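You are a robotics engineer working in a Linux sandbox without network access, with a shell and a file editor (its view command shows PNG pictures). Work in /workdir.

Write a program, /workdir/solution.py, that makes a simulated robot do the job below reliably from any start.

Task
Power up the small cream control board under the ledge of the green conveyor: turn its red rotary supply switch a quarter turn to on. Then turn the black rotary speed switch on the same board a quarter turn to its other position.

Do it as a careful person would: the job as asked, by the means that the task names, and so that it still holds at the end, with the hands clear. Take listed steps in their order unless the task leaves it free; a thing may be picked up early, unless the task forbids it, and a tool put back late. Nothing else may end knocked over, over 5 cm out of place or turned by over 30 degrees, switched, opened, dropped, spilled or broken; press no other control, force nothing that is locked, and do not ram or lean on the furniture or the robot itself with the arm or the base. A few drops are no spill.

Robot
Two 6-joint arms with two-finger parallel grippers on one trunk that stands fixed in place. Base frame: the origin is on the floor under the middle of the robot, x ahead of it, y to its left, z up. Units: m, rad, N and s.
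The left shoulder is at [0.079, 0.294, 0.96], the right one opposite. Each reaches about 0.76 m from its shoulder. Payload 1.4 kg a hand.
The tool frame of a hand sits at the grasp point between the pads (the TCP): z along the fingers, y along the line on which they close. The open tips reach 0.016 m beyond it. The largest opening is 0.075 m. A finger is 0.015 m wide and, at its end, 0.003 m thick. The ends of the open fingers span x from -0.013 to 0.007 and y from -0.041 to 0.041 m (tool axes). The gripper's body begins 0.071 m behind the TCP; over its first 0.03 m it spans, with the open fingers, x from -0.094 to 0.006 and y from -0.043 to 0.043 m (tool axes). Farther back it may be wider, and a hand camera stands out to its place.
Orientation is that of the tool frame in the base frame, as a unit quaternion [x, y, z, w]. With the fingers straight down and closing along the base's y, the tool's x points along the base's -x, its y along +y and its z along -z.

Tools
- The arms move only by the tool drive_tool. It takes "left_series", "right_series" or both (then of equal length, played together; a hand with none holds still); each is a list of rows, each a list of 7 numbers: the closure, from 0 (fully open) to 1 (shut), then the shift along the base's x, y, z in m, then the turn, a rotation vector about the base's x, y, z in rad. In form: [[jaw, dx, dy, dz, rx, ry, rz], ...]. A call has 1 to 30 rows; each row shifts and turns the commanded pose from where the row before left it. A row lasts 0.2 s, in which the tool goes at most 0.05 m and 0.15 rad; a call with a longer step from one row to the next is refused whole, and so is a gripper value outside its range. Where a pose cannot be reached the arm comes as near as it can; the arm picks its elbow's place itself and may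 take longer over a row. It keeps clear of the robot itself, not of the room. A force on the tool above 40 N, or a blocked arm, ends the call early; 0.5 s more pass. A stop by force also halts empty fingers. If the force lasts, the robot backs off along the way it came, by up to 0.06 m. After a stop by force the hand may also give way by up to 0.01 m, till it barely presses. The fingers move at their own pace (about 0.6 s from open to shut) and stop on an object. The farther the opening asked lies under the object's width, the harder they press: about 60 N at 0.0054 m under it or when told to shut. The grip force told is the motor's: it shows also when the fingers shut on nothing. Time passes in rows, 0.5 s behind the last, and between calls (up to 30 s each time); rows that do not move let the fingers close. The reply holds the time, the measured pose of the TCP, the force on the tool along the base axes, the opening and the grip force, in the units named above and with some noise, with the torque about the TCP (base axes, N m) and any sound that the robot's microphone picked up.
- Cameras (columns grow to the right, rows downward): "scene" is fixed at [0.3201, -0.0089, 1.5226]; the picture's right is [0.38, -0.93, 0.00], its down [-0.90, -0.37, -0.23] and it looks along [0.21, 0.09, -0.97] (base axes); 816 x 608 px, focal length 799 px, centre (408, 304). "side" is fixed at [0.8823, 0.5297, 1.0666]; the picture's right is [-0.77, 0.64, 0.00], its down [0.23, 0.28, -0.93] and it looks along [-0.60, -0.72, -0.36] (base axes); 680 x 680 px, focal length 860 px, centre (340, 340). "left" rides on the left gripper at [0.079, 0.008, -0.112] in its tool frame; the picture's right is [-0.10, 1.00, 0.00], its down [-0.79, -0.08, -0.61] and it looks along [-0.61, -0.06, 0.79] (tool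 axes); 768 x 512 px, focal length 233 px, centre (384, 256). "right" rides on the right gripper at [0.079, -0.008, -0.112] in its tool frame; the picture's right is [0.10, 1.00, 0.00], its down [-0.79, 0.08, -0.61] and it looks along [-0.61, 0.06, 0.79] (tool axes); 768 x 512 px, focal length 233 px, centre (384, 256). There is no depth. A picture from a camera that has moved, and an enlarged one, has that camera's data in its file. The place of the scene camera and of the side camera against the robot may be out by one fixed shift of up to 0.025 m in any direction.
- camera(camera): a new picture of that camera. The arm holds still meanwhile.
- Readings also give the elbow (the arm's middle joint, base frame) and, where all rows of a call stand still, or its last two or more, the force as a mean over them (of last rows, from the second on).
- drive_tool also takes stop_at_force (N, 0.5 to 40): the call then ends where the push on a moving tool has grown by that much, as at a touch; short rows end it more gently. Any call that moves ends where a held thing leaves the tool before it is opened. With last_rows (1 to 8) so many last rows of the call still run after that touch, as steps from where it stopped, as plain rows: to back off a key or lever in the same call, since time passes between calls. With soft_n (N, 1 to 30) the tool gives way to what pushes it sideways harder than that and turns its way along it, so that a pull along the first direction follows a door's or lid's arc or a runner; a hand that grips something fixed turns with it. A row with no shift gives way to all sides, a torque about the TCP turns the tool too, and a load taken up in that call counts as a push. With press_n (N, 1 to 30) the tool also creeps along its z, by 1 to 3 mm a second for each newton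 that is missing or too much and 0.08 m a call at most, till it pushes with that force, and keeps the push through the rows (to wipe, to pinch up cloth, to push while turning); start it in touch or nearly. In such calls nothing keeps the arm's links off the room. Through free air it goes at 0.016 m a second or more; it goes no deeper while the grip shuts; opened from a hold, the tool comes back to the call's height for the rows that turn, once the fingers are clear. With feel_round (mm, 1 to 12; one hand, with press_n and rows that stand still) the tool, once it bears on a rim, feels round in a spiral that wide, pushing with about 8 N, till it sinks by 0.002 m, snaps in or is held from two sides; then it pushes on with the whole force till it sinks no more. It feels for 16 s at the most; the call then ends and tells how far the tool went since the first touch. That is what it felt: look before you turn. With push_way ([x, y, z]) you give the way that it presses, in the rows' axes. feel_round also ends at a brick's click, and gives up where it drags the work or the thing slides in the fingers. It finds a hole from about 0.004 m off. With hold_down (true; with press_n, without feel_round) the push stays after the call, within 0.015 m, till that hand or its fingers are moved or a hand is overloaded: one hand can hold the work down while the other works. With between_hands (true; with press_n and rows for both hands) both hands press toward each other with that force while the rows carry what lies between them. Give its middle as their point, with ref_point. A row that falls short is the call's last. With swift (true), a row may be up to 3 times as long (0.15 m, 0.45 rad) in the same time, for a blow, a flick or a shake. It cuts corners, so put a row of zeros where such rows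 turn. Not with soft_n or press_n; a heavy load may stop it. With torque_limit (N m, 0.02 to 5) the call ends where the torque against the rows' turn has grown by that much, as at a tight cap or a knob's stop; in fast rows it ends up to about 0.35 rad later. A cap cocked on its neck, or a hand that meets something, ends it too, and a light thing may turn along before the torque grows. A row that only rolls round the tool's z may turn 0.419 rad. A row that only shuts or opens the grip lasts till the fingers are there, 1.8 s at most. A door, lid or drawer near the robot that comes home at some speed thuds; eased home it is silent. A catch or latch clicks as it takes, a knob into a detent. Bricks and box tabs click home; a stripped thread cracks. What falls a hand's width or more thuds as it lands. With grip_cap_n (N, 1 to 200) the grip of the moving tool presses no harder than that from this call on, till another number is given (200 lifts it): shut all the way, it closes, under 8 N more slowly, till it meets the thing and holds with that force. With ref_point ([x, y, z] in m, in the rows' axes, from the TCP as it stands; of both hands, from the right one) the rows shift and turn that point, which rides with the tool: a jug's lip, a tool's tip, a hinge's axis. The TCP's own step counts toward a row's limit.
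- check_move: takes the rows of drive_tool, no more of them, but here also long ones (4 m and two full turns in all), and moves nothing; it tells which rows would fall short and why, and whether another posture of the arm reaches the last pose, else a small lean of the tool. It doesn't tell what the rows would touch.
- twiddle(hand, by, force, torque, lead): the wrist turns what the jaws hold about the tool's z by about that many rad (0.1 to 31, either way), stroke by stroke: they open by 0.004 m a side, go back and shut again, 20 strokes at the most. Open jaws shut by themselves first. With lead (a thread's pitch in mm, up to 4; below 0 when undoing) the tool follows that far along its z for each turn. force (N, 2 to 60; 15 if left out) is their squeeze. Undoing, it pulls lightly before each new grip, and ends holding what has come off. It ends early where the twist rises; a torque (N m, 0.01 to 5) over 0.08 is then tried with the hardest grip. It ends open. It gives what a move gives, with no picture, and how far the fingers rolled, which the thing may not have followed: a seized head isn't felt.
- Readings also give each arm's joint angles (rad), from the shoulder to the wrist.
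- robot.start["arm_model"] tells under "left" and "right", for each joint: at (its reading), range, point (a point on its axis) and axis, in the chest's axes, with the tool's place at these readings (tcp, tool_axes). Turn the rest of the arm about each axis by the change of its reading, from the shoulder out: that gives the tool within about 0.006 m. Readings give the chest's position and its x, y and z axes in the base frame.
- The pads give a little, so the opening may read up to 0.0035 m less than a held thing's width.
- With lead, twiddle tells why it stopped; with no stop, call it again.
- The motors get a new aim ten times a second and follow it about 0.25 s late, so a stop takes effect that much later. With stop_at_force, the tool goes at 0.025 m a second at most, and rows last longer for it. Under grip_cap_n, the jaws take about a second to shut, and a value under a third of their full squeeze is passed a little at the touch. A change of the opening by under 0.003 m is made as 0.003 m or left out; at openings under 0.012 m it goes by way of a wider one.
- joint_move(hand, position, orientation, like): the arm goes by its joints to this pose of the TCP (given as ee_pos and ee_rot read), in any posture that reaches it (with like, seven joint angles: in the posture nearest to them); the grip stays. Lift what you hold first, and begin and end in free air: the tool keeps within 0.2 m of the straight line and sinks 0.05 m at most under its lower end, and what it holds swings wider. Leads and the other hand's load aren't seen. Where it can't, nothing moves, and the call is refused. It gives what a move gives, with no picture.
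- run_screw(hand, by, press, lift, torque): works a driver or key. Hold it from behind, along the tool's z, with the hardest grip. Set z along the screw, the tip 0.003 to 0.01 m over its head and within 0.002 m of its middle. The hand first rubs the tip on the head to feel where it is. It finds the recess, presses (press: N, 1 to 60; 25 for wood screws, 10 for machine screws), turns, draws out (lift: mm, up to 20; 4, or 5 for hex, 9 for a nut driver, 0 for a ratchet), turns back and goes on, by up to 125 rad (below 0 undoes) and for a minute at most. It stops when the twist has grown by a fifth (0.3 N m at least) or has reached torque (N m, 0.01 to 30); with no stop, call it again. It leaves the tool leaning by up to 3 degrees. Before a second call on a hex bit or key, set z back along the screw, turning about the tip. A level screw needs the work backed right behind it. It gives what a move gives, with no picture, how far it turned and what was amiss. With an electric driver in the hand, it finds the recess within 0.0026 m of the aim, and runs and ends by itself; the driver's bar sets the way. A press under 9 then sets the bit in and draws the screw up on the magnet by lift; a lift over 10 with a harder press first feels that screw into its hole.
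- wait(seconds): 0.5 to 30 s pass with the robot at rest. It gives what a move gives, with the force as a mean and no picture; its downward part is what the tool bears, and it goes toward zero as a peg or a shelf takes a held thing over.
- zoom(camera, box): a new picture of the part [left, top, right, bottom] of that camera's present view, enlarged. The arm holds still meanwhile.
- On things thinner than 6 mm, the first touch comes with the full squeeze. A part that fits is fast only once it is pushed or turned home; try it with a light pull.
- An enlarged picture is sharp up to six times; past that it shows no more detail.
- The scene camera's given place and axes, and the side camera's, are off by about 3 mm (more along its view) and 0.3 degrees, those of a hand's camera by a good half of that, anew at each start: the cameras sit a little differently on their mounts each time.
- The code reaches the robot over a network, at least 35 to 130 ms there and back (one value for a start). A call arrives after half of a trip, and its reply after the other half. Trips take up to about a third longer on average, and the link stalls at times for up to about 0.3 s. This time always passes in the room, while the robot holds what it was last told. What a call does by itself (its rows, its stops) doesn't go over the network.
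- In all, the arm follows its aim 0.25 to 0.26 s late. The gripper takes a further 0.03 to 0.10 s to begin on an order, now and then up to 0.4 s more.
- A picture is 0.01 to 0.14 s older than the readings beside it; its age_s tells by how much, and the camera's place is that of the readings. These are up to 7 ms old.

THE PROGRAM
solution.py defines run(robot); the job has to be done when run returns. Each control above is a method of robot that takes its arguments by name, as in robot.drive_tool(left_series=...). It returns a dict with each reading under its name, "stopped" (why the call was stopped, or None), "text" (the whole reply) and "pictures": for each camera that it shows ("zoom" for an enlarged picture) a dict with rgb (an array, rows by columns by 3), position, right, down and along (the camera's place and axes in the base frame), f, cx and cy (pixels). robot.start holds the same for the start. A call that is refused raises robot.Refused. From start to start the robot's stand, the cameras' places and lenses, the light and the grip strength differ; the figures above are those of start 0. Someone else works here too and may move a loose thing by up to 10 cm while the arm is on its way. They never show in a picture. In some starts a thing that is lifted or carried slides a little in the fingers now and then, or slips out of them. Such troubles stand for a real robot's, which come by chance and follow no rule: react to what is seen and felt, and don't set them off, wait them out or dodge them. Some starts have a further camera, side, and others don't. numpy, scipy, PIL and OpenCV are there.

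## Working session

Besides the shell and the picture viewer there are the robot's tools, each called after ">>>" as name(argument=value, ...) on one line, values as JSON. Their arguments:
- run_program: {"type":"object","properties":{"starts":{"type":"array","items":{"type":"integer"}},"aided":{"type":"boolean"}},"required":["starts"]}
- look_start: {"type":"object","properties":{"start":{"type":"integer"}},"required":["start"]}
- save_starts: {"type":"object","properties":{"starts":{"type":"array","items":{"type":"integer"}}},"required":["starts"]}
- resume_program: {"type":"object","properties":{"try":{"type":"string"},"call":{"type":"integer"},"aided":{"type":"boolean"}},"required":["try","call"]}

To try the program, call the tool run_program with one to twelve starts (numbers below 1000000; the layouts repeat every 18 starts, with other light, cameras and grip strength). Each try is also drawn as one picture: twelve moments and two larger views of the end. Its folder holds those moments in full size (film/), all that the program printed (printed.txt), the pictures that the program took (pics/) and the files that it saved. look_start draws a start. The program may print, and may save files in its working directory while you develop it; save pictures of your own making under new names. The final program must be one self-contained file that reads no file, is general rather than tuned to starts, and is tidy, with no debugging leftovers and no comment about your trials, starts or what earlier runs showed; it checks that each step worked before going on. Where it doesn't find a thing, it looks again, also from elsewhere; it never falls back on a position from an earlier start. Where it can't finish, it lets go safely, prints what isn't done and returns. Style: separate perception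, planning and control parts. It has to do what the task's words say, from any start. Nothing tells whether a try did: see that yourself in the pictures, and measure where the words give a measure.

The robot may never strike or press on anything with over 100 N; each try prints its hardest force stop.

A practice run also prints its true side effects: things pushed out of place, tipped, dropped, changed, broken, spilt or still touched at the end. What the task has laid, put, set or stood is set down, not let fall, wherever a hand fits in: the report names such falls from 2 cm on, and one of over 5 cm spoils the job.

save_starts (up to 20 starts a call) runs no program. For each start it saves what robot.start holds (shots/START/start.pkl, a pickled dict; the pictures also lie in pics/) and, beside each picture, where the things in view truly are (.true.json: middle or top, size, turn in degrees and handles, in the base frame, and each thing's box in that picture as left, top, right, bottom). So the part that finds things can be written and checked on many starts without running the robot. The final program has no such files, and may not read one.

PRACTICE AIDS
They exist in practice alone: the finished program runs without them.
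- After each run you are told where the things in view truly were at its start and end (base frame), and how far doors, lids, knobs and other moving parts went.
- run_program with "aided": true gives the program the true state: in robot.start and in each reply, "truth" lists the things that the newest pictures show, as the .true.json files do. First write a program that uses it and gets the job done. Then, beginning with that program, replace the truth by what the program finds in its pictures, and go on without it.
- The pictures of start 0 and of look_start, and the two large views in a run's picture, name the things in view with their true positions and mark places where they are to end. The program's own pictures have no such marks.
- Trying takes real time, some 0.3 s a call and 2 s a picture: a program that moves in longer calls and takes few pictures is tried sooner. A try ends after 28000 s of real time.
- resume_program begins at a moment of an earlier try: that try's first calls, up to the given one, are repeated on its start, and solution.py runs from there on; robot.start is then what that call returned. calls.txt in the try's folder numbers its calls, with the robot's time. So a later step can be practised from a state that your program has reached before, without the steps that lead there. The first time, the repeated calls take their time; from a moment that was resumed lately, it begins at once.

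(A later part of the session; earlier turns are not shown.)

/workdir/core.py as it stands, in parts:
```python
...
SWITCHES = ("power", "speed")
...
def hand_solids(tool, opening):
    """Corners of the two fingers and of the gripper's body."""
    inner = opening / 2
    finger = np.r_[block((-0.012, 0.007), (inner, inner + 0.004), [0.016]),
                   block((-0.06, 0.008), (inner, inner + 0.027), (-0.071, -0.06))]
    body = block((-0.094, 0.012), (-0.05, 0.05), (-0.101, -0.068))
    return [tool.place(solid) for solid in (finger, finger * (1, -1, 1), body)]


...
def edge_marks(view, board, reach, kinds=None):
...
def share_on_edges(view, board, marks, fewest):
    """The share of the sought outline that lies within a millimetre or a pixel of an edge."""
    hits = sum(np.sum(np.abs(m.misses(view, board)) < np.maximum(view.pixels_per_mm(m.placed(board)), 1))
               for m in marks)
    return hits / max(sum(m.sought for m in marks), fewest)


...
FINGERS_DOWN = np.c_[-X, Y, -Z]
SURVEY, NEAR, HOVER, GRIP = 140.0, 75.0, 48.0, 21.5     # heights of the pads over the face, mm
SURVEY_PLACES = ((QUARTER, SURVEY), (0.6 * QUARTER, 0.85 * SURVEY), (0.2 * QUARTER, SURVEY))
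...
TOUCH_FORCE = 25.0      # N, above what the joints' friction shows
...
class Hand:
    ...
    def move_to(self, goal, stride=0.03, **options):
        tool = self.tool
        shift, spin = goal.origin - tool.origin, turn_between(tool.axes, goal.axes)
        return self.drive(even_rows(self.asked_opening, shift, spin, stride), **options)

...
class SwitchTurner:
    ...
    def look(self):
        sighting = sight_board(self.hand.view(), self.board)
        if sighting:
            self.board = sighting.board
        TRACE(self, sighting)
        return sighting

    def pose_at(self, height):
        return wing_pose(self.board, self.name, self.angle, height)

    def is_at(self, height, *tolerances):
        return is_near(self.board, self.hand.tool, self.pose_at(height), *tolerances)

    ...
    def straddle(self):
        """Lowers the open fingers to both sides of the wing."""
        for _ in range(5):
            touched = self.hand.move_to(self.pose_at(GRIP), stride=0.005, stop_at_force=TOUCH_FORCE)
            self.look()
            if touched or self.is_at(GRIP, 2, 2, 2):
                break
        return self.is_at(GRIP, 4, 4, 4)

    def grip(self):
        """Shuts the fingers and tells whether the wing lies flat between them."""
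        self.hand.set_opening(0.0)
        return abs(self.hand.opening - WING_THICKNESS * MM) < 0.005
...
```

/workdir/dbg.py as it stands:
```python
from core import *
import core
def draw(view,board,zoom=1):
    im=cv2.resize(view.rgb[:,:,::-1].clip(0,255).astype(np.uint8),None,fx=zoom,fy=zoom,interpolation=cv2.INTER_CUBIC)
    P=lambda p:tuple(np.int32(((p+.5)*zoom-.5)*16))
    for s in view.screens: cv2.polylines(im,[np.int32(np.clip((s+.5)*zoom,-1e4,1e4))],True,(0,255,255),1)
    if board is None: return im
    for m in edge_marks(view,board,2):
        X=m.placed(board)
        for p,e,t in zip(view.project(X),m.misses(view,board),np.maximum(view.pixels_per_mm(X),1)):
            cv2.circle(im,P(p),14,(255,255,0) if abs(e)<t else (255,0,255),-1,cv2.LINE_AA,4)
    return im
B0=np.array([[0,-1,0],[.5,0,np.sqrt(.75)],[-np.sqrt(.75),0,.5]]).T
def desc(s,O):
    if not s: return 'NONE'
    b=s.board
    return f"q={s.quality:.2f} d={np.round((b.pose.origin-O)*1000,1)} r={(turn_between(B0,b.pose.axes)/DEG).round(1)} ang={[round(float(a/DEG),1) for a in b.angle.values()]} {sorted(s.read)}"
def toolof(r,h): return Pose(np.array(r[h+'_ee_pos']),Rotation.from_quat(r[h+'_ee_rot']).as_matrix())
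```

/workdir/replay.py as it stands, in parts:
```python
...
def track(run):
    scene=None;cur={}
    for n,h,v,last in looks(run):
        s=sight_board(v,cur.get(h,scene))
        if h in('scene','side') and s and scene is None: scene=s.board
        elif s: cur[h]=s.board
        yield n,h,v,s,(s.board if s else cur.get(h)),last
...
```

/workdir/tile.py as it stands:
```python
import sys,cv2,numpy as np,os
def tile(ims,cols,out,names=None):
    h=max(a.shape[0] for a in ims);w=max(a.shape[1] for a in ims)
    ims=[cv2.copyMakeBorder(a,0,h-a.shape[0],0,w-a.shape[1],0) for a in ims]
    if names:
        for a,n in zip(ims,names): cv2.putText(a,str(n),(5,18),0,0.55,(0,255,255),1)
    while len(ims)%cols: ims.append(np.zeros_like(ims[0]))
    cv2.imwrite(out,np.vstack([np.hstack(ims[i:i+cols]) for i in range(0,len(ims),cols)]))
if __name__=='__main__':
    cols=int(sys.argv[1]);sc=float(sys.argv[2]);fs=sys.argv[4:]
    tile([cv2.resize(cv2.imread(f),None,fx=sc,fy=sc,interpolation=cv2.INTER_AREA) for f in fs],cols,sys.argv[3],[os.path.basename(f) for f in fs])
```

```bash
cd /workdir && ls runs/004_start2 && python3 - <<'E'
import pickle, numpy as np
L=pickle.load(open('runs/004_start2/log.pkl','rb'))
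prev=None
for i,(n,kw,r) in enumerate(L):
    if n=='drive_tool' and 'left_series' in kw and i<48:
        p=np.array(r['left_ee_pos'])*1000
        d=np.sum(kw['left_series'],0)[1:4]*1000
        print(i, len(kw['left_series']), {k:v for k,v in kw.items() if 'series' not in k and k!='ref_point'}, 'cmd',d.round(1),'got',None if prev is None else (p-prev).round(1), 'pos',p.round(1), 'q', r['left_joint angles'], r['left_elbow'])
        prev=p
print(L[14][2]['text'])
E
```

```text
calls.txt
film
film.png
log.pkl
pics
printed.txt
solution.py
1 6 {} cmd [ 16.  129.8  12. ] got None pos [321.8 270.8 968.1] q [0.099, 0.138, 0.0, 1.726, 1.283, 1.578, 0.103] [0.1162, 0.294, 1.221]
4 14 {} cmd [ 268.1 -161.5 -192.4] got [ 266.  -161.6 -186.3] pos [587.8 109.2 781.8] q [0.459, 0.922, 0.0, 1.922, -0.911, 1.997, 0.161] [0.2661, 0.198, 1.1201]
6 15 {} cmd [ 73.8  -9.9 -56. ] got [ 73.4 -12.6 -54.5] pos [661.2  96.6 727.3] q [0.394, 1.216, 0.0, 1.442, -0.438, 2.075, 1.847] [0.3068, 0.1971, 1.0521]
8 3 {} cmd [ 27.1  12.6 -11.3] got [26.3 12.6 -9.1] pos [687.5 109.2 718.2] q [0.354, 1.306, 0.0, 1.293, -0.398, 2.047, 1.854] [0.3181, 0.205, 1.0289]
10 7 {'stop_at_force': 25.0} cmd [ 24.   -0.6 -14.6] got [ 26.7  -0.7 -14.7] pos [714.2 108.5 703.5] q [0.339, 1.442, 0.0, 1.051, -0.295, 2.033, 1.847] [0.3259, 0.2068, 0.9939]
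12 2 {'stop_at_force': 25.0} cmd [-1.9  0.4  1. ] got [-0.8 -0.2 -1.1] pos [713.4 108.3 702.4] q [0.337, 1.44, 0.0, 1.052, -0.291, 2.03, 1.84] [0.3259, 0.2068, 0.9939]
14 2 {'stop_at_force': 25.0} cmd [-1.1  0.8  2.4] got [-3.3  1.1 -4.4] pos [710.1 109.4 698. ] q [0.339, 1.44, 0.0, 1.059, -0.281, 2.03, 1.838] [0.3258, 0.207, 0.995]
16 3 {'stop_at_force': 25.0} cmd [2.2 0.1 6.9] got [-3.4  3.5 -4.7] pos [706.7 112.9 693.3] q [0.335, 1.436, 0.0, 1.077, -0.283, 2.033, 1.84] [0.3258, 0.207, 0.995]
18 4 {'stop_at_force': 25.0} cmd [ 5.9 -3.7 12.3] got [ 4.1 -2.4  8.1] pos [710.8 110.5 701.4] q [0.339, 1.431, 0.0, 1.068, -0.288, 2.037, 1.841] [0.3259, 0.207, 0.9969]
20 4 {} cmd [0. 0. 0.] got [0. 0. 0.] pos [710.8 110.5 701.4] q [0.339, 1.431, 0.0, 1.068, -0.288, 2.037, 1.841] [0.3259, 0.207, 0.9969]
21 6 {} cmd [-46.3   0.7  28.6] got [-42.5   2.4  36.3] pos [668.3 112.9 737.7] q [0.361, 1.19, 0.0, 1.461, -0.447, 2.054, 1.855] [0.308, 0.206, 1.058]
22 15 {} cmd [-59.4   0.   26. ] got [-55.9  -0.2  27.7] pos [612.4 112.7 765.4] q [0.417, 0.993, 0.0, 1.784, -0.796, 1.95, 0.232] [0.28, 0.202, 1.1039]
24 14 {} cmd [ 50.1 -12.2 -37.6] got [ 50.8 -17.2 -21.6] pos [663.2  95.5 743.8] q [0.398, 1.178, 0.0, 1.459, -0.433, 2.082, 1.854] [0.3031, 0.198, 1.0608]
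26 3 {} cmd [ 24.7  12.7 -27.7] got [ 23.7  12.3 -25.7] pos [686.9 107.8 718.1] q [0.358, 1.302, 0.0, 1.286, -0.377, 2.051, 1.852] [0.317, 0.2039, 1.0299]
28 7 {'stop_at_force': 25.0} cmd [ 24.4   0.9 -14.5] got [ 26.4  -1.1 -15.8] pos [713.3 106.7 702.3] q [0.34, 1.442, 0.0, 1.045, -0.284, 2.032, 1.838] [0.3258, 0.2059, 0.9939]
30 2 {'stop_at_force': 25.0} cmd [-1.1  2.2  2.1] got [1.  3.4 0.1] pos [714.3 110.1 702.4] q [0.335, 1.44, 0.0, 1.047, -0.286, 2.028, 1.834] [0.3261, 0.2078, 0.9941]
32 2 {'stop_at_force': 25.0} cmd [-1.9 -0.8  2.6] got [-6.5  1.5 -7.9] pos [707.8 111.6 694.5] q [0.335, 1.44, 0.0, 1.079, -0.304, 2.03, 1.829] [0.326, 0.207, 0.9949]
34 4 {'stop_at_force': 25.0} cmd [ 4.6 -2.6 10.3] got [ 0.6 -0.4  1.8] pos [708.4 111.2 696.3] q [0.335, 1.436, 0.0, 1.079, -0.3, 2.03, 1.829] [0.326, 0.2069, 0.9962]
36 4 {'stop_at_force': 25.0} cmd [ 3.9 -2.7  9.4] got [ 3.4 -2.3  7.9] pos [711.8 108.9 704.2] q [0.339, 1.428, 0.0, 1.066, -0.286, 2.033, 1.834] [0.325, 0.2071, 0.998]
38 4 {} cmd [0. 0. 0.] got [0.4 0.5 0.1] pos [712.2 109.4 704.3] q [0.337, 1.428, 0.0, 1.065, -0.286, 2.033, 1.833] [0.325, 0.2071, 0.998]
39 19 {'torque_limit': 1.0} cmd [0. 0. 0.] got [-1.8 -0.9 -2.4] pos [710.4 108.5 701.9] q [0.344, 1.438, 0.0, 1.052, -0.497, 1.904, 0.387] [0.325, 0.2049, 0.9952]
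41 4 {'torque_limit': 1.0} cmd [0. 0. 0.] got [0.  0.9 0.5] pos [710.4 109.4 702.4] q [0.346, 1.44, 0.0, 1.049, -0.503, 1.869, 0.19] [0.325, 0.2049, 0.9952]
43 4 {} cmd [0. 0. 0.] got [2.1 0.3 3. ] pos [712.5 109.7 705.4] q [0.346, 1.44, 0.0, 1.047, -0.52, 1.871, 0.173] [0.3249, 0.204, 0.994]
44 6 {} cmd [-45.3   0.9  28.3] got [-42.5   2.9  30.5] pos [670.  112.6 735.9] q [0.37, 1.213, 0.0, 1.431, -0.681, 1.895, 0.175] [0.3091, 0.203, 1.0521]
45 4 {} cmd [-61.3  -1.9  26.7] got [-59.7  -2.1  27.7] pos [610.3 110.5 763.6] q [0.422, 1.0, 0.0, 1.792, -0.824, 1.953, 0.215] [0.281, 0.201, 1.103]
47 15 {} cmd [-290.3  159.5  206.4] got [-290.6  156.7  211.8] pos [319.7 267.2 975.4] q [0.112, 0.122, 0.0, 1.714, 1.3, 1.58, 0.12] [0.112, 0.2941, 1.222]
clock: 18.1
left_ee_pos: [0.7101, 0.1094, 0.698]
left_ee_rot: [0.669, -0.569, 0.289, -0.382]
left_force: [3.9, -0.9, -1.6]
left_ft_torque: [-0.02, -0.05, -0.01]
left_grip_width: 0.056
left_gripper_force: 0.0
left_joint angles: [0.339, 1.44, 0.0, 1.059, -0.281, 2.03, 1.838]
left_elbow: [0.3258, 0.207, 0.995]
right_ee_pos: [0.3197, -0.2708, 0.9673]
right_ee_rot: [0.002, 1.0, -0.002, -0.005]
right_force: [2.1, 1.2, -0.1]
right_ft_torque: [-0.02, -0.04, -0.03]
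right_grip_width: 0.056
right_gripper_force: 0.0
right_joint angles: [0.098, 0.136, 0.0, 1.733, 1.285, 1.574, 0.101]
right_elbow: [0.116, -0.2949, 1.222]
left joints allow a turn about the tool's z of: [1.92, -0.175]
chest position: [0.0, -0.0001, 0.96]
chest axes: [[1.0, 0.0, 0.0], [0.0, 1.0, 0.0], [0.0, 0.0, 1.0]]
```

```bash
cd /workdir && ls runs runs/004_start2/* | head -80
```

```text
runs/004_start2/calls.txt
runs/004_start2/film.png
runs/004_start2/log.pkl
runs/004_start2/printed.txt
runs/004_start2/solution.py

runs:
002_start8
003_start1
004_start0
004_start15
004_start2
004_start3
004_start4
004_start7

runs/004_start2/film:
00_0s.png
01_12s.png
02_17s.png
03_29s.png
04_34s.png
05_44s.png
06_51s.png
07_64s.png
08_69s.png
09_84s.png
10_89s.png
11_89s.png

runs/004_start2/pics:
000_left.json
000_left.png
000_right.json
000_right.png
000_scene.json
000_scene.png
000_side.json
000_side.png
003_scene.json
003_scene.png
005_left.json
005_left.png
008_left.json
008_left.png
010_left.json
010_left.png
012_left.json
012_left.png
015_left.json
015_left.png
017_left.json
017_left.png
019_left.json
019_left.png
021_left.json
021_left.png
027_left.json
027_left.png
029_left.json
029_left.png
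032_left.json
032_left.png
034_left.json
034_left.png
036_left.json
036_left.png
039_left.json
039_left.png
041_left.json
041_left.png
043_left.json
043_left.png
047_left.json
047_left.png
050_left.json
050_left.png
055_left.json
055_left.png
059_right.json
```

View /workdir/runs/004_start2/film.png

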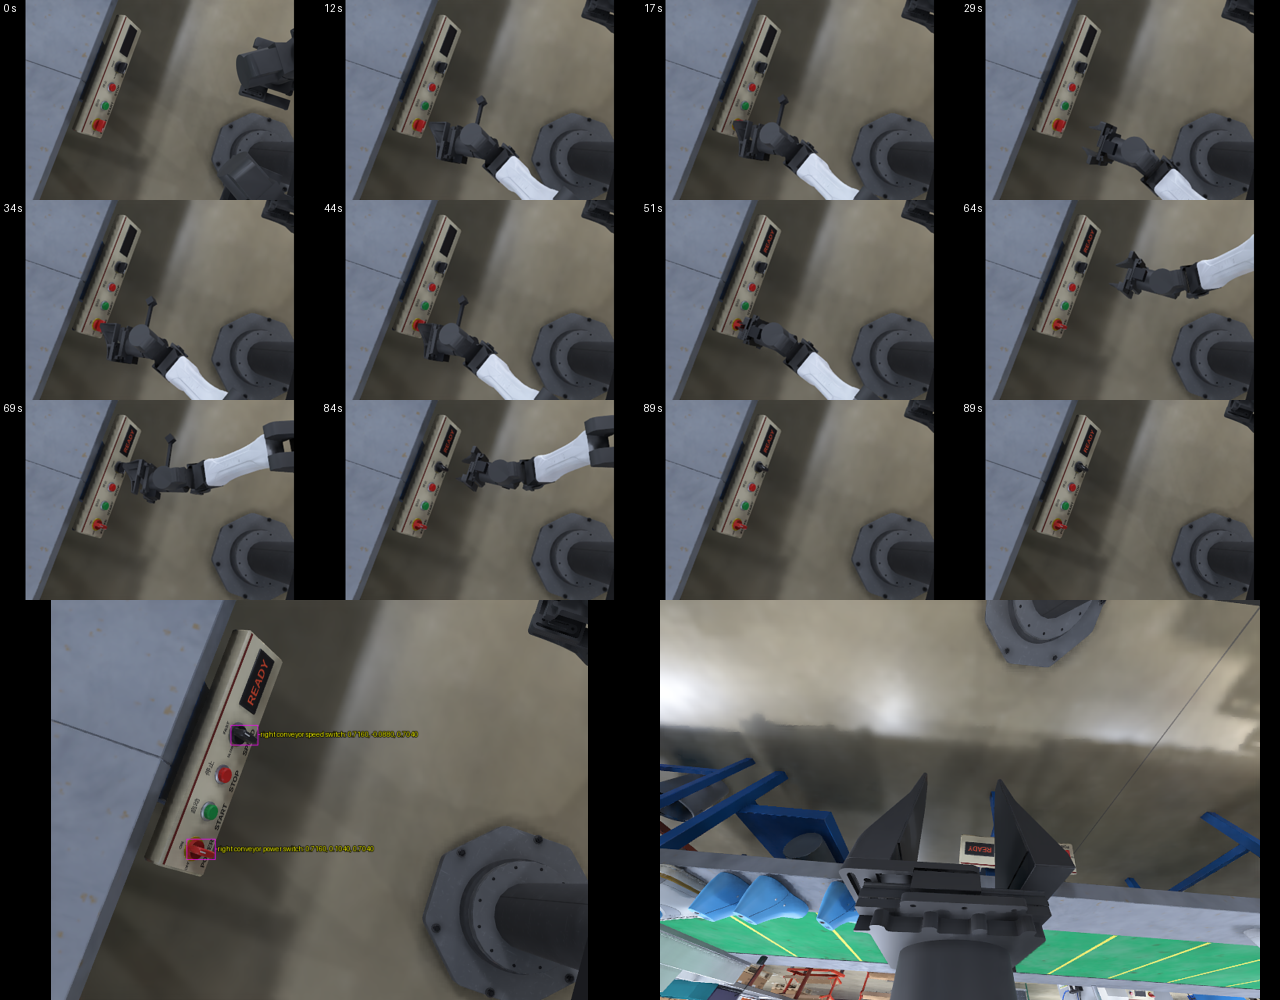

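```bash
cd /workdir && for d in runs/004_*; do echo == $d; grep -A1 -E "n=[0-9]+ jaw=0.25" $d/printed.txt | grep look | awk '{ $1=""; print }' | grep -E "pad=\[ *[-0-9.]+ +[-0-9.]+ +(1[0-9]|2[0-9])\.[0-9]*\]" | cut -c1-120; done; cat replay.py
```

```text
== runs/004_start0
 power q=0.97 read=['power'] knob=-0.1 pad=[-0.7 2.5 22.1] tool=-1.4 tilt=[ 0.4 -0. ] org=[676.6 103.3 708. ]
 power q=0.96 read=['power'] knob=-0.8 pad=[-0.9 -0.4 20.2] tool=-0.8 tilt=[ 0.2 -0.2] org=[676.1 102.8 707.9]
 speed q=0.88 read=['speed'] knob=-0.8 pad=[-1. -0.8 20.5] tool=0.8 tilt=[-0.2 0. ] org=[681.9 100.7 687.8]
== runs/004_start15
 power q=0.98 read=['power'] knob=-0.5 pad=[ 0.4 1.6 21.9] tool=-0.5 tilt=[ 0.2 -0. ] org=[726.7 105.7 704.5]
 speed q=0.77 read=['speed'] knob=0.3 pad=[-1. 0.9 20.6] tool=1.2 tilt=[-0.1 -0.2] org=[726.1 104.9 694.7]
== runs/004_start2
 power q=0.99 read=['power'] knob=0.1 pad=[ 0.4 0.2 19.3] tool=-0.9 tilt=[ 0.3 -0.1] org=[736.6 113.1 689.1]
 power q=0.99 read=['power'] knob=0.0 pad=[ 0.7 -1.4 19.3] tool=-0.5 tilt=[ 0.1 -0.2] org=[736.6 113.3 689.3]
 power q=0.98 read=['power'] knob=-0.3 pad=[-0.4 -7.1 19.7] tool=-0.1 tilt=[-1. -0.] org=[736.6 113.7 689.5]
 power q=0.96 read=['power'] knob=-0.5 pad=[ -4.5 -13.5 20.2] tool=-0.0 tilt=[-1.5 0.3] org=[737. 113.5 690.1]
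 power q=0.97 read=['power'] knob=-0.3 pad=[-3.6 -4.2 20.6] tool=-0.3 tilt=[-0.5 0.5] org=[736.6 111.3 690.2]
 power q=0.99 read=['power'] knob=-0.2 pad=[ 2.1 -1.3 19.4] tool=-0.4 tilt=[-0.1 -0.3] org=[736.6 113.1 688.9]
 power q=0.98 read=['power'] knob=0.0 pad=[-0.9 -1.1 18.5] tool=-0.4 tilt=[-0.1 -0.1] org=[736.7 113.4 689.5]
 power q=0.96 read=['power'] knob=-0.9 pad=[ -3.3 -10. 19.9] tool=0.2 tilt=[-0.8 0.1] org=[736.7 112.7 690.3]
 power q=0.97 read=['power'] knob=0.2 pad=[-2.6 -1.1 20.9] tool=-0.2 tilt=[-0.6 0.3] org=[736.3 110.5 690.2]
 speed q=0.88 read=['speed'] knob=-1.1 pad=[ 0.8 0.3 23.2] tool=0.7 tilt=[0. 0.1] org=[722.4 103.8 709.6]
== runs/004_start3
 power q=0.98 read=['power'] knob=0.1 pad=[ 1.9 -0.3 20.6] tool=-1.1 tilt=[-0.1 -0.3] org=[678.9 108.2 698.5]
 speed q=0.86 read=['speed'] knob=-0.9 pad=[-2.4 0.9 22.6] tool=-0.2 tilt=[-0.6 0.2] org=[668. 106.5 716.2]
 speed q=0.78 read=['speed'] knob=-1.4 pad=[-0.1 -2.6 20.8] tool=-0.3 tilt=[-0.8 0. ] org=[668.3 106.2 716.6]
 speed q=0.75 read=['speed'] knob=-0.6 pad=[-0.2 -0.5 20.6] tool=0.2 tilt=[-0.3 -0.1] org=[668. 106.2 716.7]
== runs/004_start4
 power q=0.99 read=['power'] knob=-0.6 pad=[ 0.2 1.8 22.4] tool=-0.8 tilt=[ 0.4 -0.1] org=[725.2 151.1 713.7]
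 speed q=0.79 read=['speed'] knob=-0.5 pad=[-3.3 1.4 20.6] tool=-0.1 tilt=[-0.1 0.5] org=[719.2 160.4 713.5]
 speed q=0.74 read=['speed'] knob=-0.1 pad=[-1.3 -0.9 20.4] tool=-0.2 tilt=[-0.3 -0. ] org=[718.5 160.4 713.5]
== runs/004_start7
 power q=0.98 read=['power'] knob=-0.5 pad=[ 0.4 0.5 21.7] tool=-1.3 tilt=[-0.1 0. ] org=[729.7 158.4 703.3]
 speed q=0.83 read=['speed'] knob=-0.6 pad=[-0.1 -0.1 21.5] tool=0.9 tilt=[ 0.2 -0.1] org=[735.3 155.6 687.3]
import pickle,sys,glob,json
from dbg import *
from tile import tile
def looks(run):
    L=pickle.load(open(run+'/log.pkl','rb'));out=[]
    for n,(name,kw,r) in enumerate(L):
        if 'left_ee_pos' in r: last=r
        if name=='camera':
            h=kw['camera']
            out.append((n,h,View(r['pictures'][h],hand_solids(toolof(last,h),last[h+'_grip_width']) if h in('left','right') else ()),last))
    return out
def track(run):
    scene=None;cur={}
    for n,h,v,last in looks(run):
        s=sight_board(v,cur.get(h,scene))
        if h in('scene','side') and s and scene is None: scene=s.board
        elif s: cur[h]=s.board
        yield n,h,v,s,(s.board if s else cur.get(h)),last
if __name__=='__main__':
    want=[int(a) for a in sys.argv[2:]];ims=[];names=[]
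    for n,h,v,s,b,last in track(sys.argv[1]):
        if n in want:
            print(n,h,desc(s,0))
            if not s: s=fit_board(v,b);b=s.board;print('   ',desc(s,0))
            print('    ',[(m.part.owner,m.part.kind,m.sought,round(float(share_on_edges(v,b,[m],1)),2)) for m in edge_marks(v,b,2)])
            ims.append(draw(v,b,2)[120:680,380:1180]);names.append(n)
    tile(ims,2,'view/a.png',names)
```

```bash
cd /workdir && cat dbg.py | head -40; grep -n -B1 "look speed" runs/004_start4/printed.txt | cut -c1-150
```

```text
from core import *
import core
def draw(view,board,zoom=1):
    im=cv2.resize(view.rgb[:,:,::-1].clip(0,255).astype(np.uint8),None,fx=zoom,fy=zoom,interpolation=cv2.INTER_CUBIC)
    P=lambda p:tuple(np.int32(((p+.5)*zoom-.5)*16))
    for s in view.screens: cv2.polylines(im,[np.int32(np.clip((s+.5)*zoom,-1e4,1e4))],True,(0,255,255),1)
    if board is None: return im
    for m in edge_marks(view,board,2):
        X=m.placed(board)
        for p,e,t in zip(view.project(X),m.misses(view,board),np.maximum(view.pixels_per_mm(X),1)):
            cv2.circle(im,P(p),14,(255,255,0) if abs(e)<t else (255,0,255),-1,cv2.LINE_AA,4)
    return im
B0=np.array([[0,-1,0],[.5,0,np.sqrt(.75)],[-np.sqrt(.75),0,.5]]).T
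def desc(s,O):
    if not s: return 'NONE'
    b=s.board
    return f"q={s.quality:.2f} d={np.round((b.pose.origin-O)*1000,1)} r={(turn_between(B0,b.pose.axes)/DEG).round(1)} ang={[round(float(a/DEG),1) for a in b.angle.values()]} {sorted(s.read)}"
def toolof(r,h): return Pose(np.array(r[h+'_ee_pos']),Rotation.from_quat(r[h+'_ee_rot']).as_matrix())
21-22 t=34.9 right n=15 jaw=0.25 d=[ 273.5  225.6 -185. ] w=71.1 F=[-3.5, -2.8, 2.5] T=[0.03, 0.01, 0.03] w=0.0559 g=0.1 stop=None []
22:   look speed q=0.90 read=['power', 'speed'] knob=-0.2 pad=[ 16.2   6.4 145.1] tool=92.3 tilt=[-2.8 -0.9] org=[716.8 164.8 712.3]
23-24 t=38.8 right n=15 jaw=0.25 d=[ 60.8  13.4 -34.7] w=92.6 F=[-5.5, -3.5, 2.2] T=[0.09, -0.07, -0.02] w=0.0559 g=0.1 stop=None []
24:   look speed q=0.85 read=['power', 'speed'] knob=-1.1 pad=[-7.3  1.6 76.1] tool=0.1 tilt=[-0.2  0.1] org=[718.8 163.3 716.5]
25-26 t=40.5 right n=2 jaw=0.25 d=[ 24.7  -6.4 -13.8] w=0.4 F=[-8.3, -5.1, 5.2] T=[0.09, -0.08, -0.04] w=0.0559 g=0.1 stop=None []
26:   look speed q=0.85 read=['speed'] knob=-0.6 pad=[ 0.6  2.8 48.2] tool=-0.2 tilt=[-0.2  0.2] org=[717.8 162.6 714.7]
27-28 t=42.8 right n=7 jaw=0.25 d=[ 22.6   1.4 -14.3] w=0.3 F=[-8.1, -4.4, 4.6] T=[0.1, -0.08, -0.02] w=0.0559 g=0.1 stop=None []
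28:   look speed q=0.79 read=['speed'] knob=-0.5 pad=[-3.3  1.4 20.6] tool=-0.1 tilt=[-0.1  0.5] org=[719.2 160.4 713.5]
29-30 t=44.2 right n=2 jaw=0.25 d=[-1.3 -3.3 -0.8] w=0.5 F=[0.4, 1.1, 1.1] T=[0.03, 0.02, 0.0] w=0.0559 g=0.2 stop=None []
30:   look speed q=0.74 read=['speed'] knob=-0.1 pad=[-1.3 -0.9 20.4] tool=-0.2 tilt=[-0.3 -0. ] org=[718.5 160.4 713.5]
--
32-33 t=50.8 right n=19 jaw=1.00 d=[0. 0. 0.] w=80.1 F=[-3.7, -0.8, 2.0] T=[-0.08, 0.07, -0.12] w=0.0107 g=50.2 stop=None []
33:   look speed q=0.91 read=['power', 'speed'] knob=78.4 pad=[-0.5  0.3 20.4] tool=78.9 tilt=[0.6 0.1] org=[717.4 157.4 709.3]
34-35 t=52.4 right n=4 jaw=1.00 d=[0. 0. 0.] w=11.1 F=[-1.2, 1.9, 1.0] T=[0.01, -0.18, 0.18] w=0.0107 g=50.1 stop=None ['heard: click']
35:   look speed q=0.94 read=['power', 'speed'] knob=88.8 pad=[-0.6  0.2 20.4] tool=89.6 tilt=[ 0.9 -0.1] org=[717.3 157.2 708.7]
--
38-39 t=57.6 right n=4 jaw=0.25 d=[-56.1   1.9  45.4] w=1.3 F=[2.7, 1.1, -3.6] T=[-0.08, 0.06, 0.02] w=0.0559 g=0.1 stop=None []
39:   look speed q=0.85 read=['power', 'speed'] knob=89.2 pad=[  5.2  -4.3 139.4] tool=89.7 tilt=[0.6 0.3] org=[717.7 164.7 715.1]
```

```bash
cd /workdir && python3 replay.py runs/004_start4 23 29 31 40
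```

```text
23 right q=0.90 d=[716.8 164.8 712.3] r=[-1.1 -2.6  2.6] ang=[88.7, -0.2] ['power', 'speed']
     [('face', 'foot', 75, 1.0), ('face', 'stripe', 75, 1.0), ('display', 'display', 56, 1.0), ('power', 'collar', 29, 1.0), ('start', 'button', 50, 0.88), ('stop', 'button', 50, 0.9), ('power', 'disc', 21, 0.95), ('power', 'wing', 36, 0.83), ('power', 'pointer', 29, 0.9), ('speed', 'disc', 18, 1.0), ('speed', 'wing', 30, 0.77), ('speed', 'pointer', 29, 1.0)]
29 right q=0.79 d=[719.2 160.4 713.5] r=[-1.1 -4.1  2.4] ang=[80.4, -0.5] ['speed']
     [('face', 'foot', 45, 0.49), ('face', 'stripe', 29, 0.93), ('display', 'display', 30, 1.0), ('power', 'collar', 26, 0.54), ('start', 'button', 50, 0.88), ('stop', 'button', 50, 0.88), ('power', 'disc', 22, 0.27), ('speed', 'disc', 37, 0.89), ('speed', 'wing', 21, 0.95), ('speed', 'pointer', 29, 0.93)]
31 right q=0.74 d=[718.5 160.4 713.5] r=[-1.1 -4.2  2.4] ang=[80.4, -0.1] ['speed']
     [('face', 'foot', 45, 0.49), ('face', 'stripe', 25, 0.88), ('display', 'display', 31, 1.0), ('power', 'collar', 24, 0.29), ('start', 'button', 50, 0.8), ('stop', 'button', 50, 0.86), ('power', 'disc', 20, 0.0), ('speed', 'disc', 37, 0.92), ('speed', 'wing', 21, 0.95), ('speed', 'pointer', 29, 0.9)]
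40 right q=0.85 d=[717.7 164.7 715.1] r=[-1.1 -2.9  2.1] ang=[89.1, 89.2] ['power', 'speed']
     [('face', 'foot', 75, 1.0), ('face', 'stripe', 75, 1.0), ('display', 'display', 56, 0.98), ('power', 'collar', 30, 1.0), ('start', 'button', 50, 0.9), ('stop', 'button', 50, 0.84), ('power', 'disc', 21, 0.86), ('power', 'wing', 35, 0.74), ('power', 'pointer', 29, 0.86), ('speed', 'disc', 37, 0.84), ('speed', 'wing', 17, 0.47), ('speed', 'pointer', 29, 0.93)]
```

View /workdir/view/a.png

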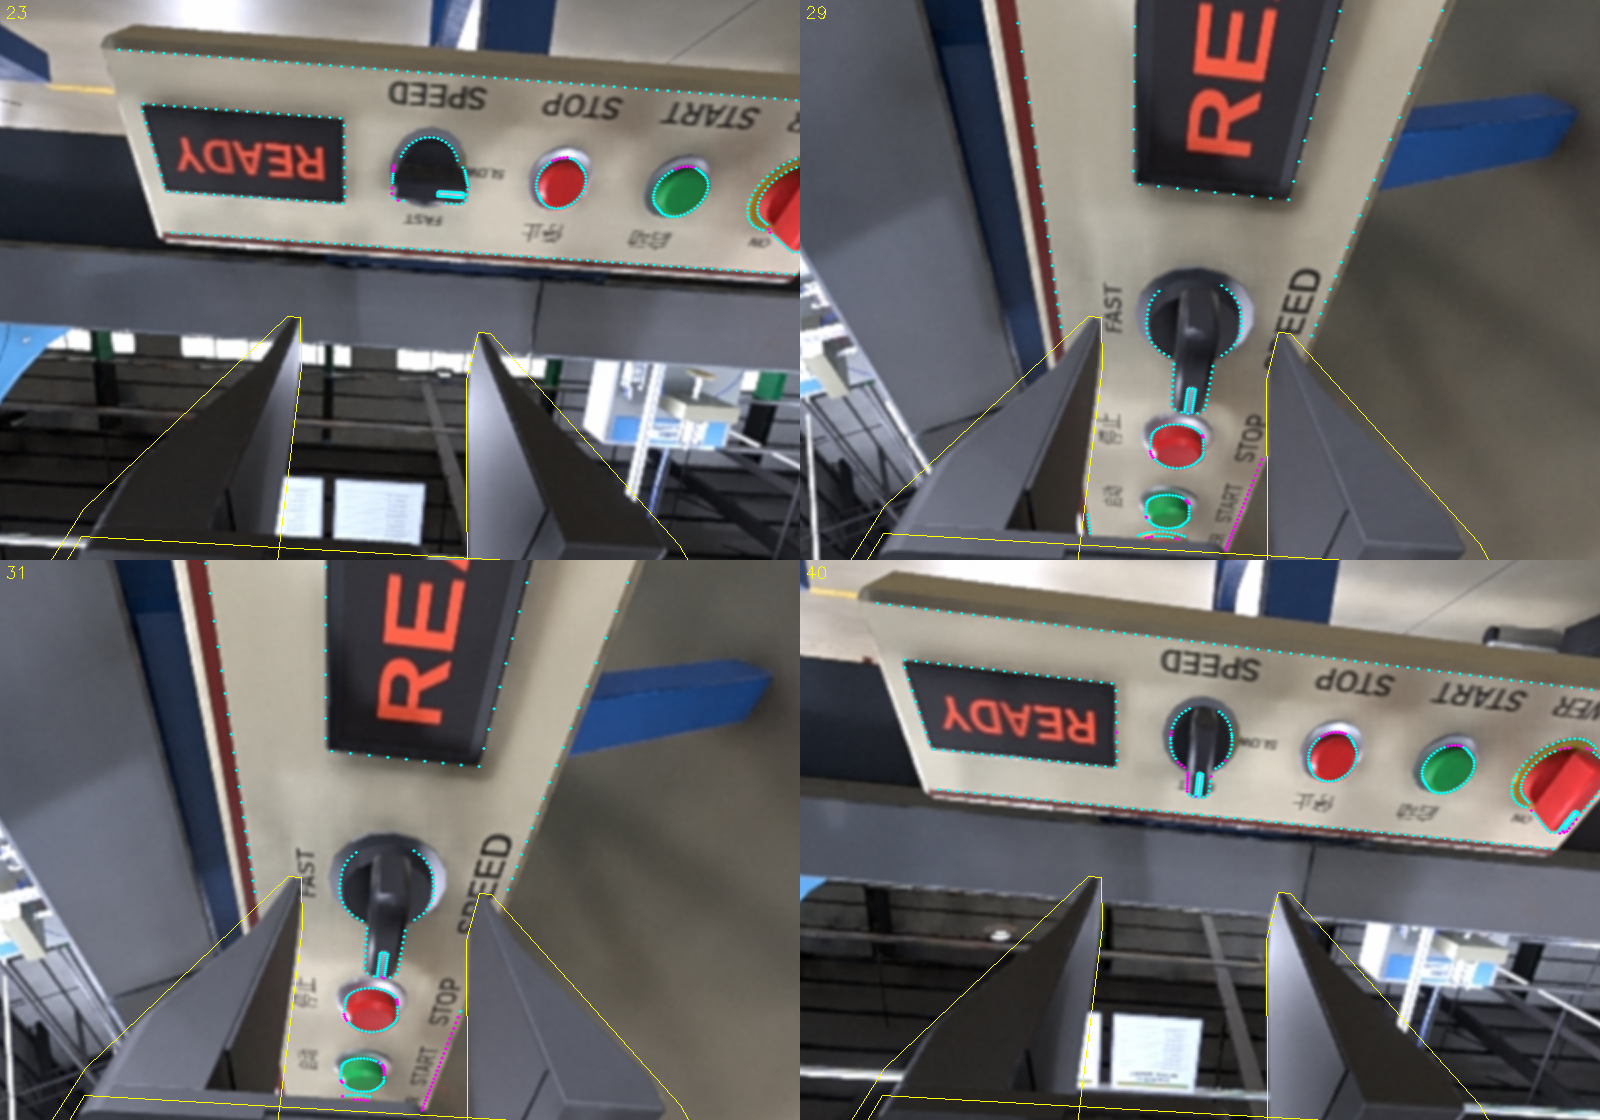

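```bash
cd /workdir && cat > stats.py <<'E'
import sys,glob
from replay import *
from multiprocessing import Pool
def one(run):
    out=[]
    for n,h,v,s,b,last in track(run):
        if not s: out.append(f"{n}{h[0]}:NONE");continue
        marks=edge_marks(v,b,2)
        name={'left':'power','right':'speed'}.get(h)
        rd=[share_on_edges(v,b,[m for m in marks if m.part.owner==k and m.part.turns],25) for k in ([name] if name else SWITCHES)]
        out.append(f"{n}{h[:2]}:{s.quality:.2f}/"+'/'.join(f'{x:.2f}' for x in rd))
    return run+' '+' '.join(out)
if __name__=='__main__':
    with Pool(4) as p:
        for l in p.map(one,sys.argv[1:]): print(l)
E
python3 stats.py runs/004_*; echo
sed -i 's/body = block((-0.094, 0.012), (-0.05, 0.05), (-0.101, -0.068))/body = block((-0.094, 0.014), (-0.05, 0.05), (-0.101, -0.064))/' core.py
python3 stats.py runs/004_*
```

```text
runs/004_start0 3sc:0.97/0.97/0.95 5le:0.96/0.97 7le:0.99/1.00 9le:0.99/1.00 11le:0.97/0.94 13le:0.96/0.94 16le:0.88/0.16 18le:0.87/0.16 22le:0.91/0.95 25ri:0.93/0.90 27ri:0.86/0.93 29ri:0.88/0.94 31ri:0.88/0.90 34ri:0.92/0.90 36ri:0.94/0.90 40ri:0.92/0.81 42sc:0.98/1.00/0.94
runs/004_start15 3sc:0.99/1.00/0.98 5le:0.95/0.98 7le:0.99/1.00 9le:1.00/1.00 11le:0.98/0.96 14le:0.94/0.90 16le:0.89/0.90 20le:0.94/0.96 23ri:0.87/0.84 25ri:0.80/0.93 27ri:0.86/0.96 29ri:0.77/0.90 32ri:0.93/0.90 34ri:0.92/0.90 38ri:0.82/0.74 40sc:0.99/0.98/0.96
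runs/004_start2 3sc:0.97/0.94/0.92 5le:0.92/0.97 7le:0.99/1.00 9le:0.99/1.00 11le:0.99/1.00 13le:0.99/1.00 15le:0.98/0.98 17le:0.96/0.94 19le:0.97/0.98 23le:0.97/1.00 25le:1.00/1.00 27le:1.00/1.00 29le:0.99/1.00 31le:0.98/0.98 33le:0.94/0.90 35le:0.96/0.92 37le:0.97/0.94 40le:0.91/0.16 42le:0.88/0.12 46le:0.94/0.98 49ri:0.93/0.92 51ri:0.92/0.98 53ri:0.89/0.91 55ri:0.88/0.92 58ri:0.93/0.90 60ri:0.94/0.90 64ri:0.89/0.83 66sc:0.97/1.00/0.88
runs/004_start3 3sc:0.92/0.88/0.85 5le:0.95/0.97 7le:0.99/1.00 9le:0.99/0.98 11le:0.98/0.94 14le:0.90/0.08 16le:0.81/0.04 20le:0.93/0.93 23ri:0.94/0.87 25ri:0.91/0.96 27ri:0.88/0.96 29ri:0.86/0.94 31ri:0.78/0.90 33ri:0.75/0.88 36ri:0.94/0.88 38ri:0.95/0.76 42ri:0.92/0.85 44sc:0.94/1.00/0.79
runs/004_start4 3sc:0.99/0.98/1.00 5le:0.90/0.98 7le:0.99/0.98 9le:0.99/1.00 11le:0.99/1.00 14le:0.91/0.72 16le:0.88/0.76 20le:0.90/0.96 23ri:0.90/0.88 25ri:0.85/0.96 27ri:0.85/0.94 29ri:0.79/0.94 31ri:0.74/0.92 34ri:0.91/0.90 36ri:0.94/0.94 40ri:0.85/0.76 42sc:1.00/1.00/0.98
runs/004_start7 3sc:0.95/0.89/0.88 5le:0.96/1.00 7le:1.00/1.00 9le:1.00/1.00 11le:0.98/0.98 14le:0.92/0.16 16le:0.93/0.91 20le:0.93/0.98 23ri:0.89/0.83 25ri:0.91/0.94 27ri:0.89/0.94 29ri:0.83/0.88 32ri:0.92/0.90 34ri:0.94/0.91 38ri:0.88/0.83 40sc:0.97/1.00/0.90

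runs/004_start0 3sc:0.97/0.97/0.95 5le:0.96/0.97 7le:0.99/1.00 9le:0.99/1.00 11le:0.97/0.94 13le:0.96/0.94 16le:0.88/0.16 18le:0.87/0.16 22le:0.91/0.95 25ri:0.93/0.90 27ri:0.86/0.93 29ri:0.89/0.94 31ri:0.88/0.88 34ri:0.92/0.90 36ri:0.94/0.90 40ri:0.92/0.81 42sc:0.98/1.00/0.94
runs/004_start15 3sc:0.99/1.00/0.98 5le:0.95/0.98 7le:0.99/1.00 9le:1.00/1.00 11le:0.98/0.96 14le:0.94/0.90 16le:0.89/0.90 20le:0.94/0.96 23ri:0.87/0.84 25ri:0.80/0.93 27ri:0.86/0.96 29ri:0.86/0.90 32ri:0.93/0.90 34ri:0.92/0.90 38ri:0.82/0.74 40sc:0.99/0.98/0.96
runs/004_start2 3sc:0.97/0.94/0.92 5le:0.92/0.97 7le:0.99/1.00 9le:0.99/1.00 11le:0.99/1.00 13le:0.99/1.00 15le:0.98/0.98 17le:0.96/0.94 19le:0.97/0.98 23le:0.97/1.00 25le:1.00/1.00 27le:1.00/1.00 29le:0.99/1.00 31le:0.98/0.98 33le:0.94/0.90 35le:0.96/0.92 37le:0.97/0.94 40le:0.91/0.16 42le:0.88/0.12 46le:0.94/0.98 49ri:0.93/0.92 51ri:0.92/0.98 53ri:0.89/0.91 55ri:0.88/0.92 58ri:0.93/0.90 60ri:0.94/0.90 64ri:0.89/0.83 66sc:0.97/1.00/0.88
runs/004_start3 3sc:0.92/0.88/0.85 5le:0.95/0.97 7le:0.99/1.00 9le:0.99/0.98 11le:0.98/0.94 14le:0.90/0.08 16le:0.81/0.04 20le:0.93/0.93 23ri:0.94/0.87 25ri:0.91/0.96 27ri:0.88/0.96 29ri:0.88/0.94 31ri:0.90/0.90 33ri:0.87/0.88 36ri:0.94/0.88 38ri:0.95/0.76 42ri:0.92/0.85 44sc:0.94/1.00/0.79
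runs/004_start4 3sc:0.99/0.98/1.00 5le:0.90/0.98 7le:0.99/0.98 9le:0.99/1.00 11le:0.99/1.00 14le:0.91/0.72 16le:0.88/0.76 20le:0.90/0.96 23ri:0.90/0.88 25ri:0.85/0.96 27ri:0.87/0.94 29ri:0.88/0.94 31ri:0.89/0.92 34ri:0.91/0.90 36ri:0.94/0.94 40ri:0.85/0.76 42sc:1.00/1.00/0.98
runs/004_start7 3sc:0.95/0.89/0.88 5le:0.96/1.00 7le:1.00/1.00 9le:1.00/1.00 11le:0.98/0.98 14le:0.92/0.16 16le:0.93/0.91 20le:0.93/0.98 23ri:0.89/0.83 25ri:0.91/0.94 27ri:0.90/0.94 29ri:0.86/0.88 32ri:0.92/0.90 34ri:0.94/0.91 38ri:0.88/0.83 40sc:0.97/1.00/0.90
```

```bash
cd /workdir && python3 - <<'E'
s=open('core.py').read()
old='''        """Lowers the open fingers to both sides of the wing."""
        for _ in range(5):
            touched = self.hand.move_to(self.pose_at(GRIP), stride=0.005, stop_at_force=TOUCH_FORCE)
            self.look()
            if touched or self.is_at(GRIP, 2, 2, 2):
                break
        return self.is_at(GRIP, 4, 4, 4)
'''
new='''        """Lowers the open fingers to both sides of the wing.

        Small errors are left as they are: the joints' friction makes short moves unreliable.
        """
        for _ in range(5):
            touched = self.hand.move_to(self.pose_at(GRIP), stride=0.005, stop_at_force=TOUCH_FORCE)
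            self.look()
            if touched or self.is_at(GRIP, 3.5, 3.5, 3):
                break
        return self.is_at(GRIP, 5, 4, 4)
'''
assert old in s
s=s.replace(old,new).replace("140.0, 75.0, 48.0, 21.5 ","140.0, 75.0, 48.0, 22.0 ")
open('core.py','w').write(s)
E
python3 replay.py runs/004_start15 14 16 25 38
```

```text
14 left q=0.94 d=[727.4 103.7 704.7] r=[-2.5 -1.5  1.7] ang=[80.5, 1.0] ['power', 'speed']
     [('face', 'foot', 46, 1.0), ('face', 'stripe', 50, 1.0), ('display', 'display', 1, 1.0), ('power', 'collar', 32, 1.0), ('start', 'button', 50, 0.86), ('stop', 'button', 50, 0.98), ('power', 'disc', 23, 1.0), ('power', 'wing', 2, 0.5), ('power', 'pointer', 29, 0.93), ('speed', 'disc', 33, 0.85), ('speed', 'wing', 19, 1.0), ('speed', 'pointer', 29, 0.97)]
16 left q=0.89 d=[727.6 103.5 704.5] r=[-2.5 -1.5  1.6] ang=[90.2, -0.1] ['power']
     [('face', 'foot', 53, 1.0), ('face', 'stripe', 58, 1.0), ('display', 'display', 21, 0.48), ('power', 'collar', 32, 1.0), ('start', 'button', 50, 0.92), ('stop', 'button', 50, 1.0), ('power', 'disc', 23, 1.0), ('power', 'wing', 2, 0.5), ('power', 'pointer', 29, 0.93), ('speed', 'disc', 34, 0.82), ('speed', 'wing', 22, 0.73), ('speed', 'pointer', 29, 0.59)]
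25 right q=0.80 d=[726.7 105.6 695.1] r=[-1.7 -0.8  1.3] ang=[98.6, 0.5] ['power', 'speed']
     [('face', 'foot', 65, 0.75), ('face', 'stripe', 45, 1.0), ('display', 'display', 29, 1.0), ('power', 'collar', 27, 1.0), ('start', 'button', 50, 0.68), ('stop', 'button', 50, 0.78), ('power', 'disc', 22, 0.73), ('power', 'wing', 35, 0.8), ('power', 'pointer', 29, 0.48), ('speed', 'disc', 35, 1.0), ('speed', 'wing', 15, 1.0), ('speed', 'pointer', 29, 0.9)]
38 right q=0.82 d=[722.8 108.  689.9] r=[-1.6  0.   1.5] ang=[88.4, 89.7] ['power', 'speed']
     [('face', 'foot', 75, 1.0), ('face', 'stripe', 75, 1.0), ('display', 'display', 56, 1.0), ('power', 'collar', 30, 0.93), ('start', 'button', 50, 0.86), ('stop', 'button', 50, 0.64), ('power', 'disc', 21, 0.95), ('power', 'wing', 35, 0.91), ('power', 'pointer', 29, 0.9), ('speed', 'disc', 37, 0.81), ('speed', 'wing', 17, 0.47), ('speed', 'pointer', 29, 0.9)]
```

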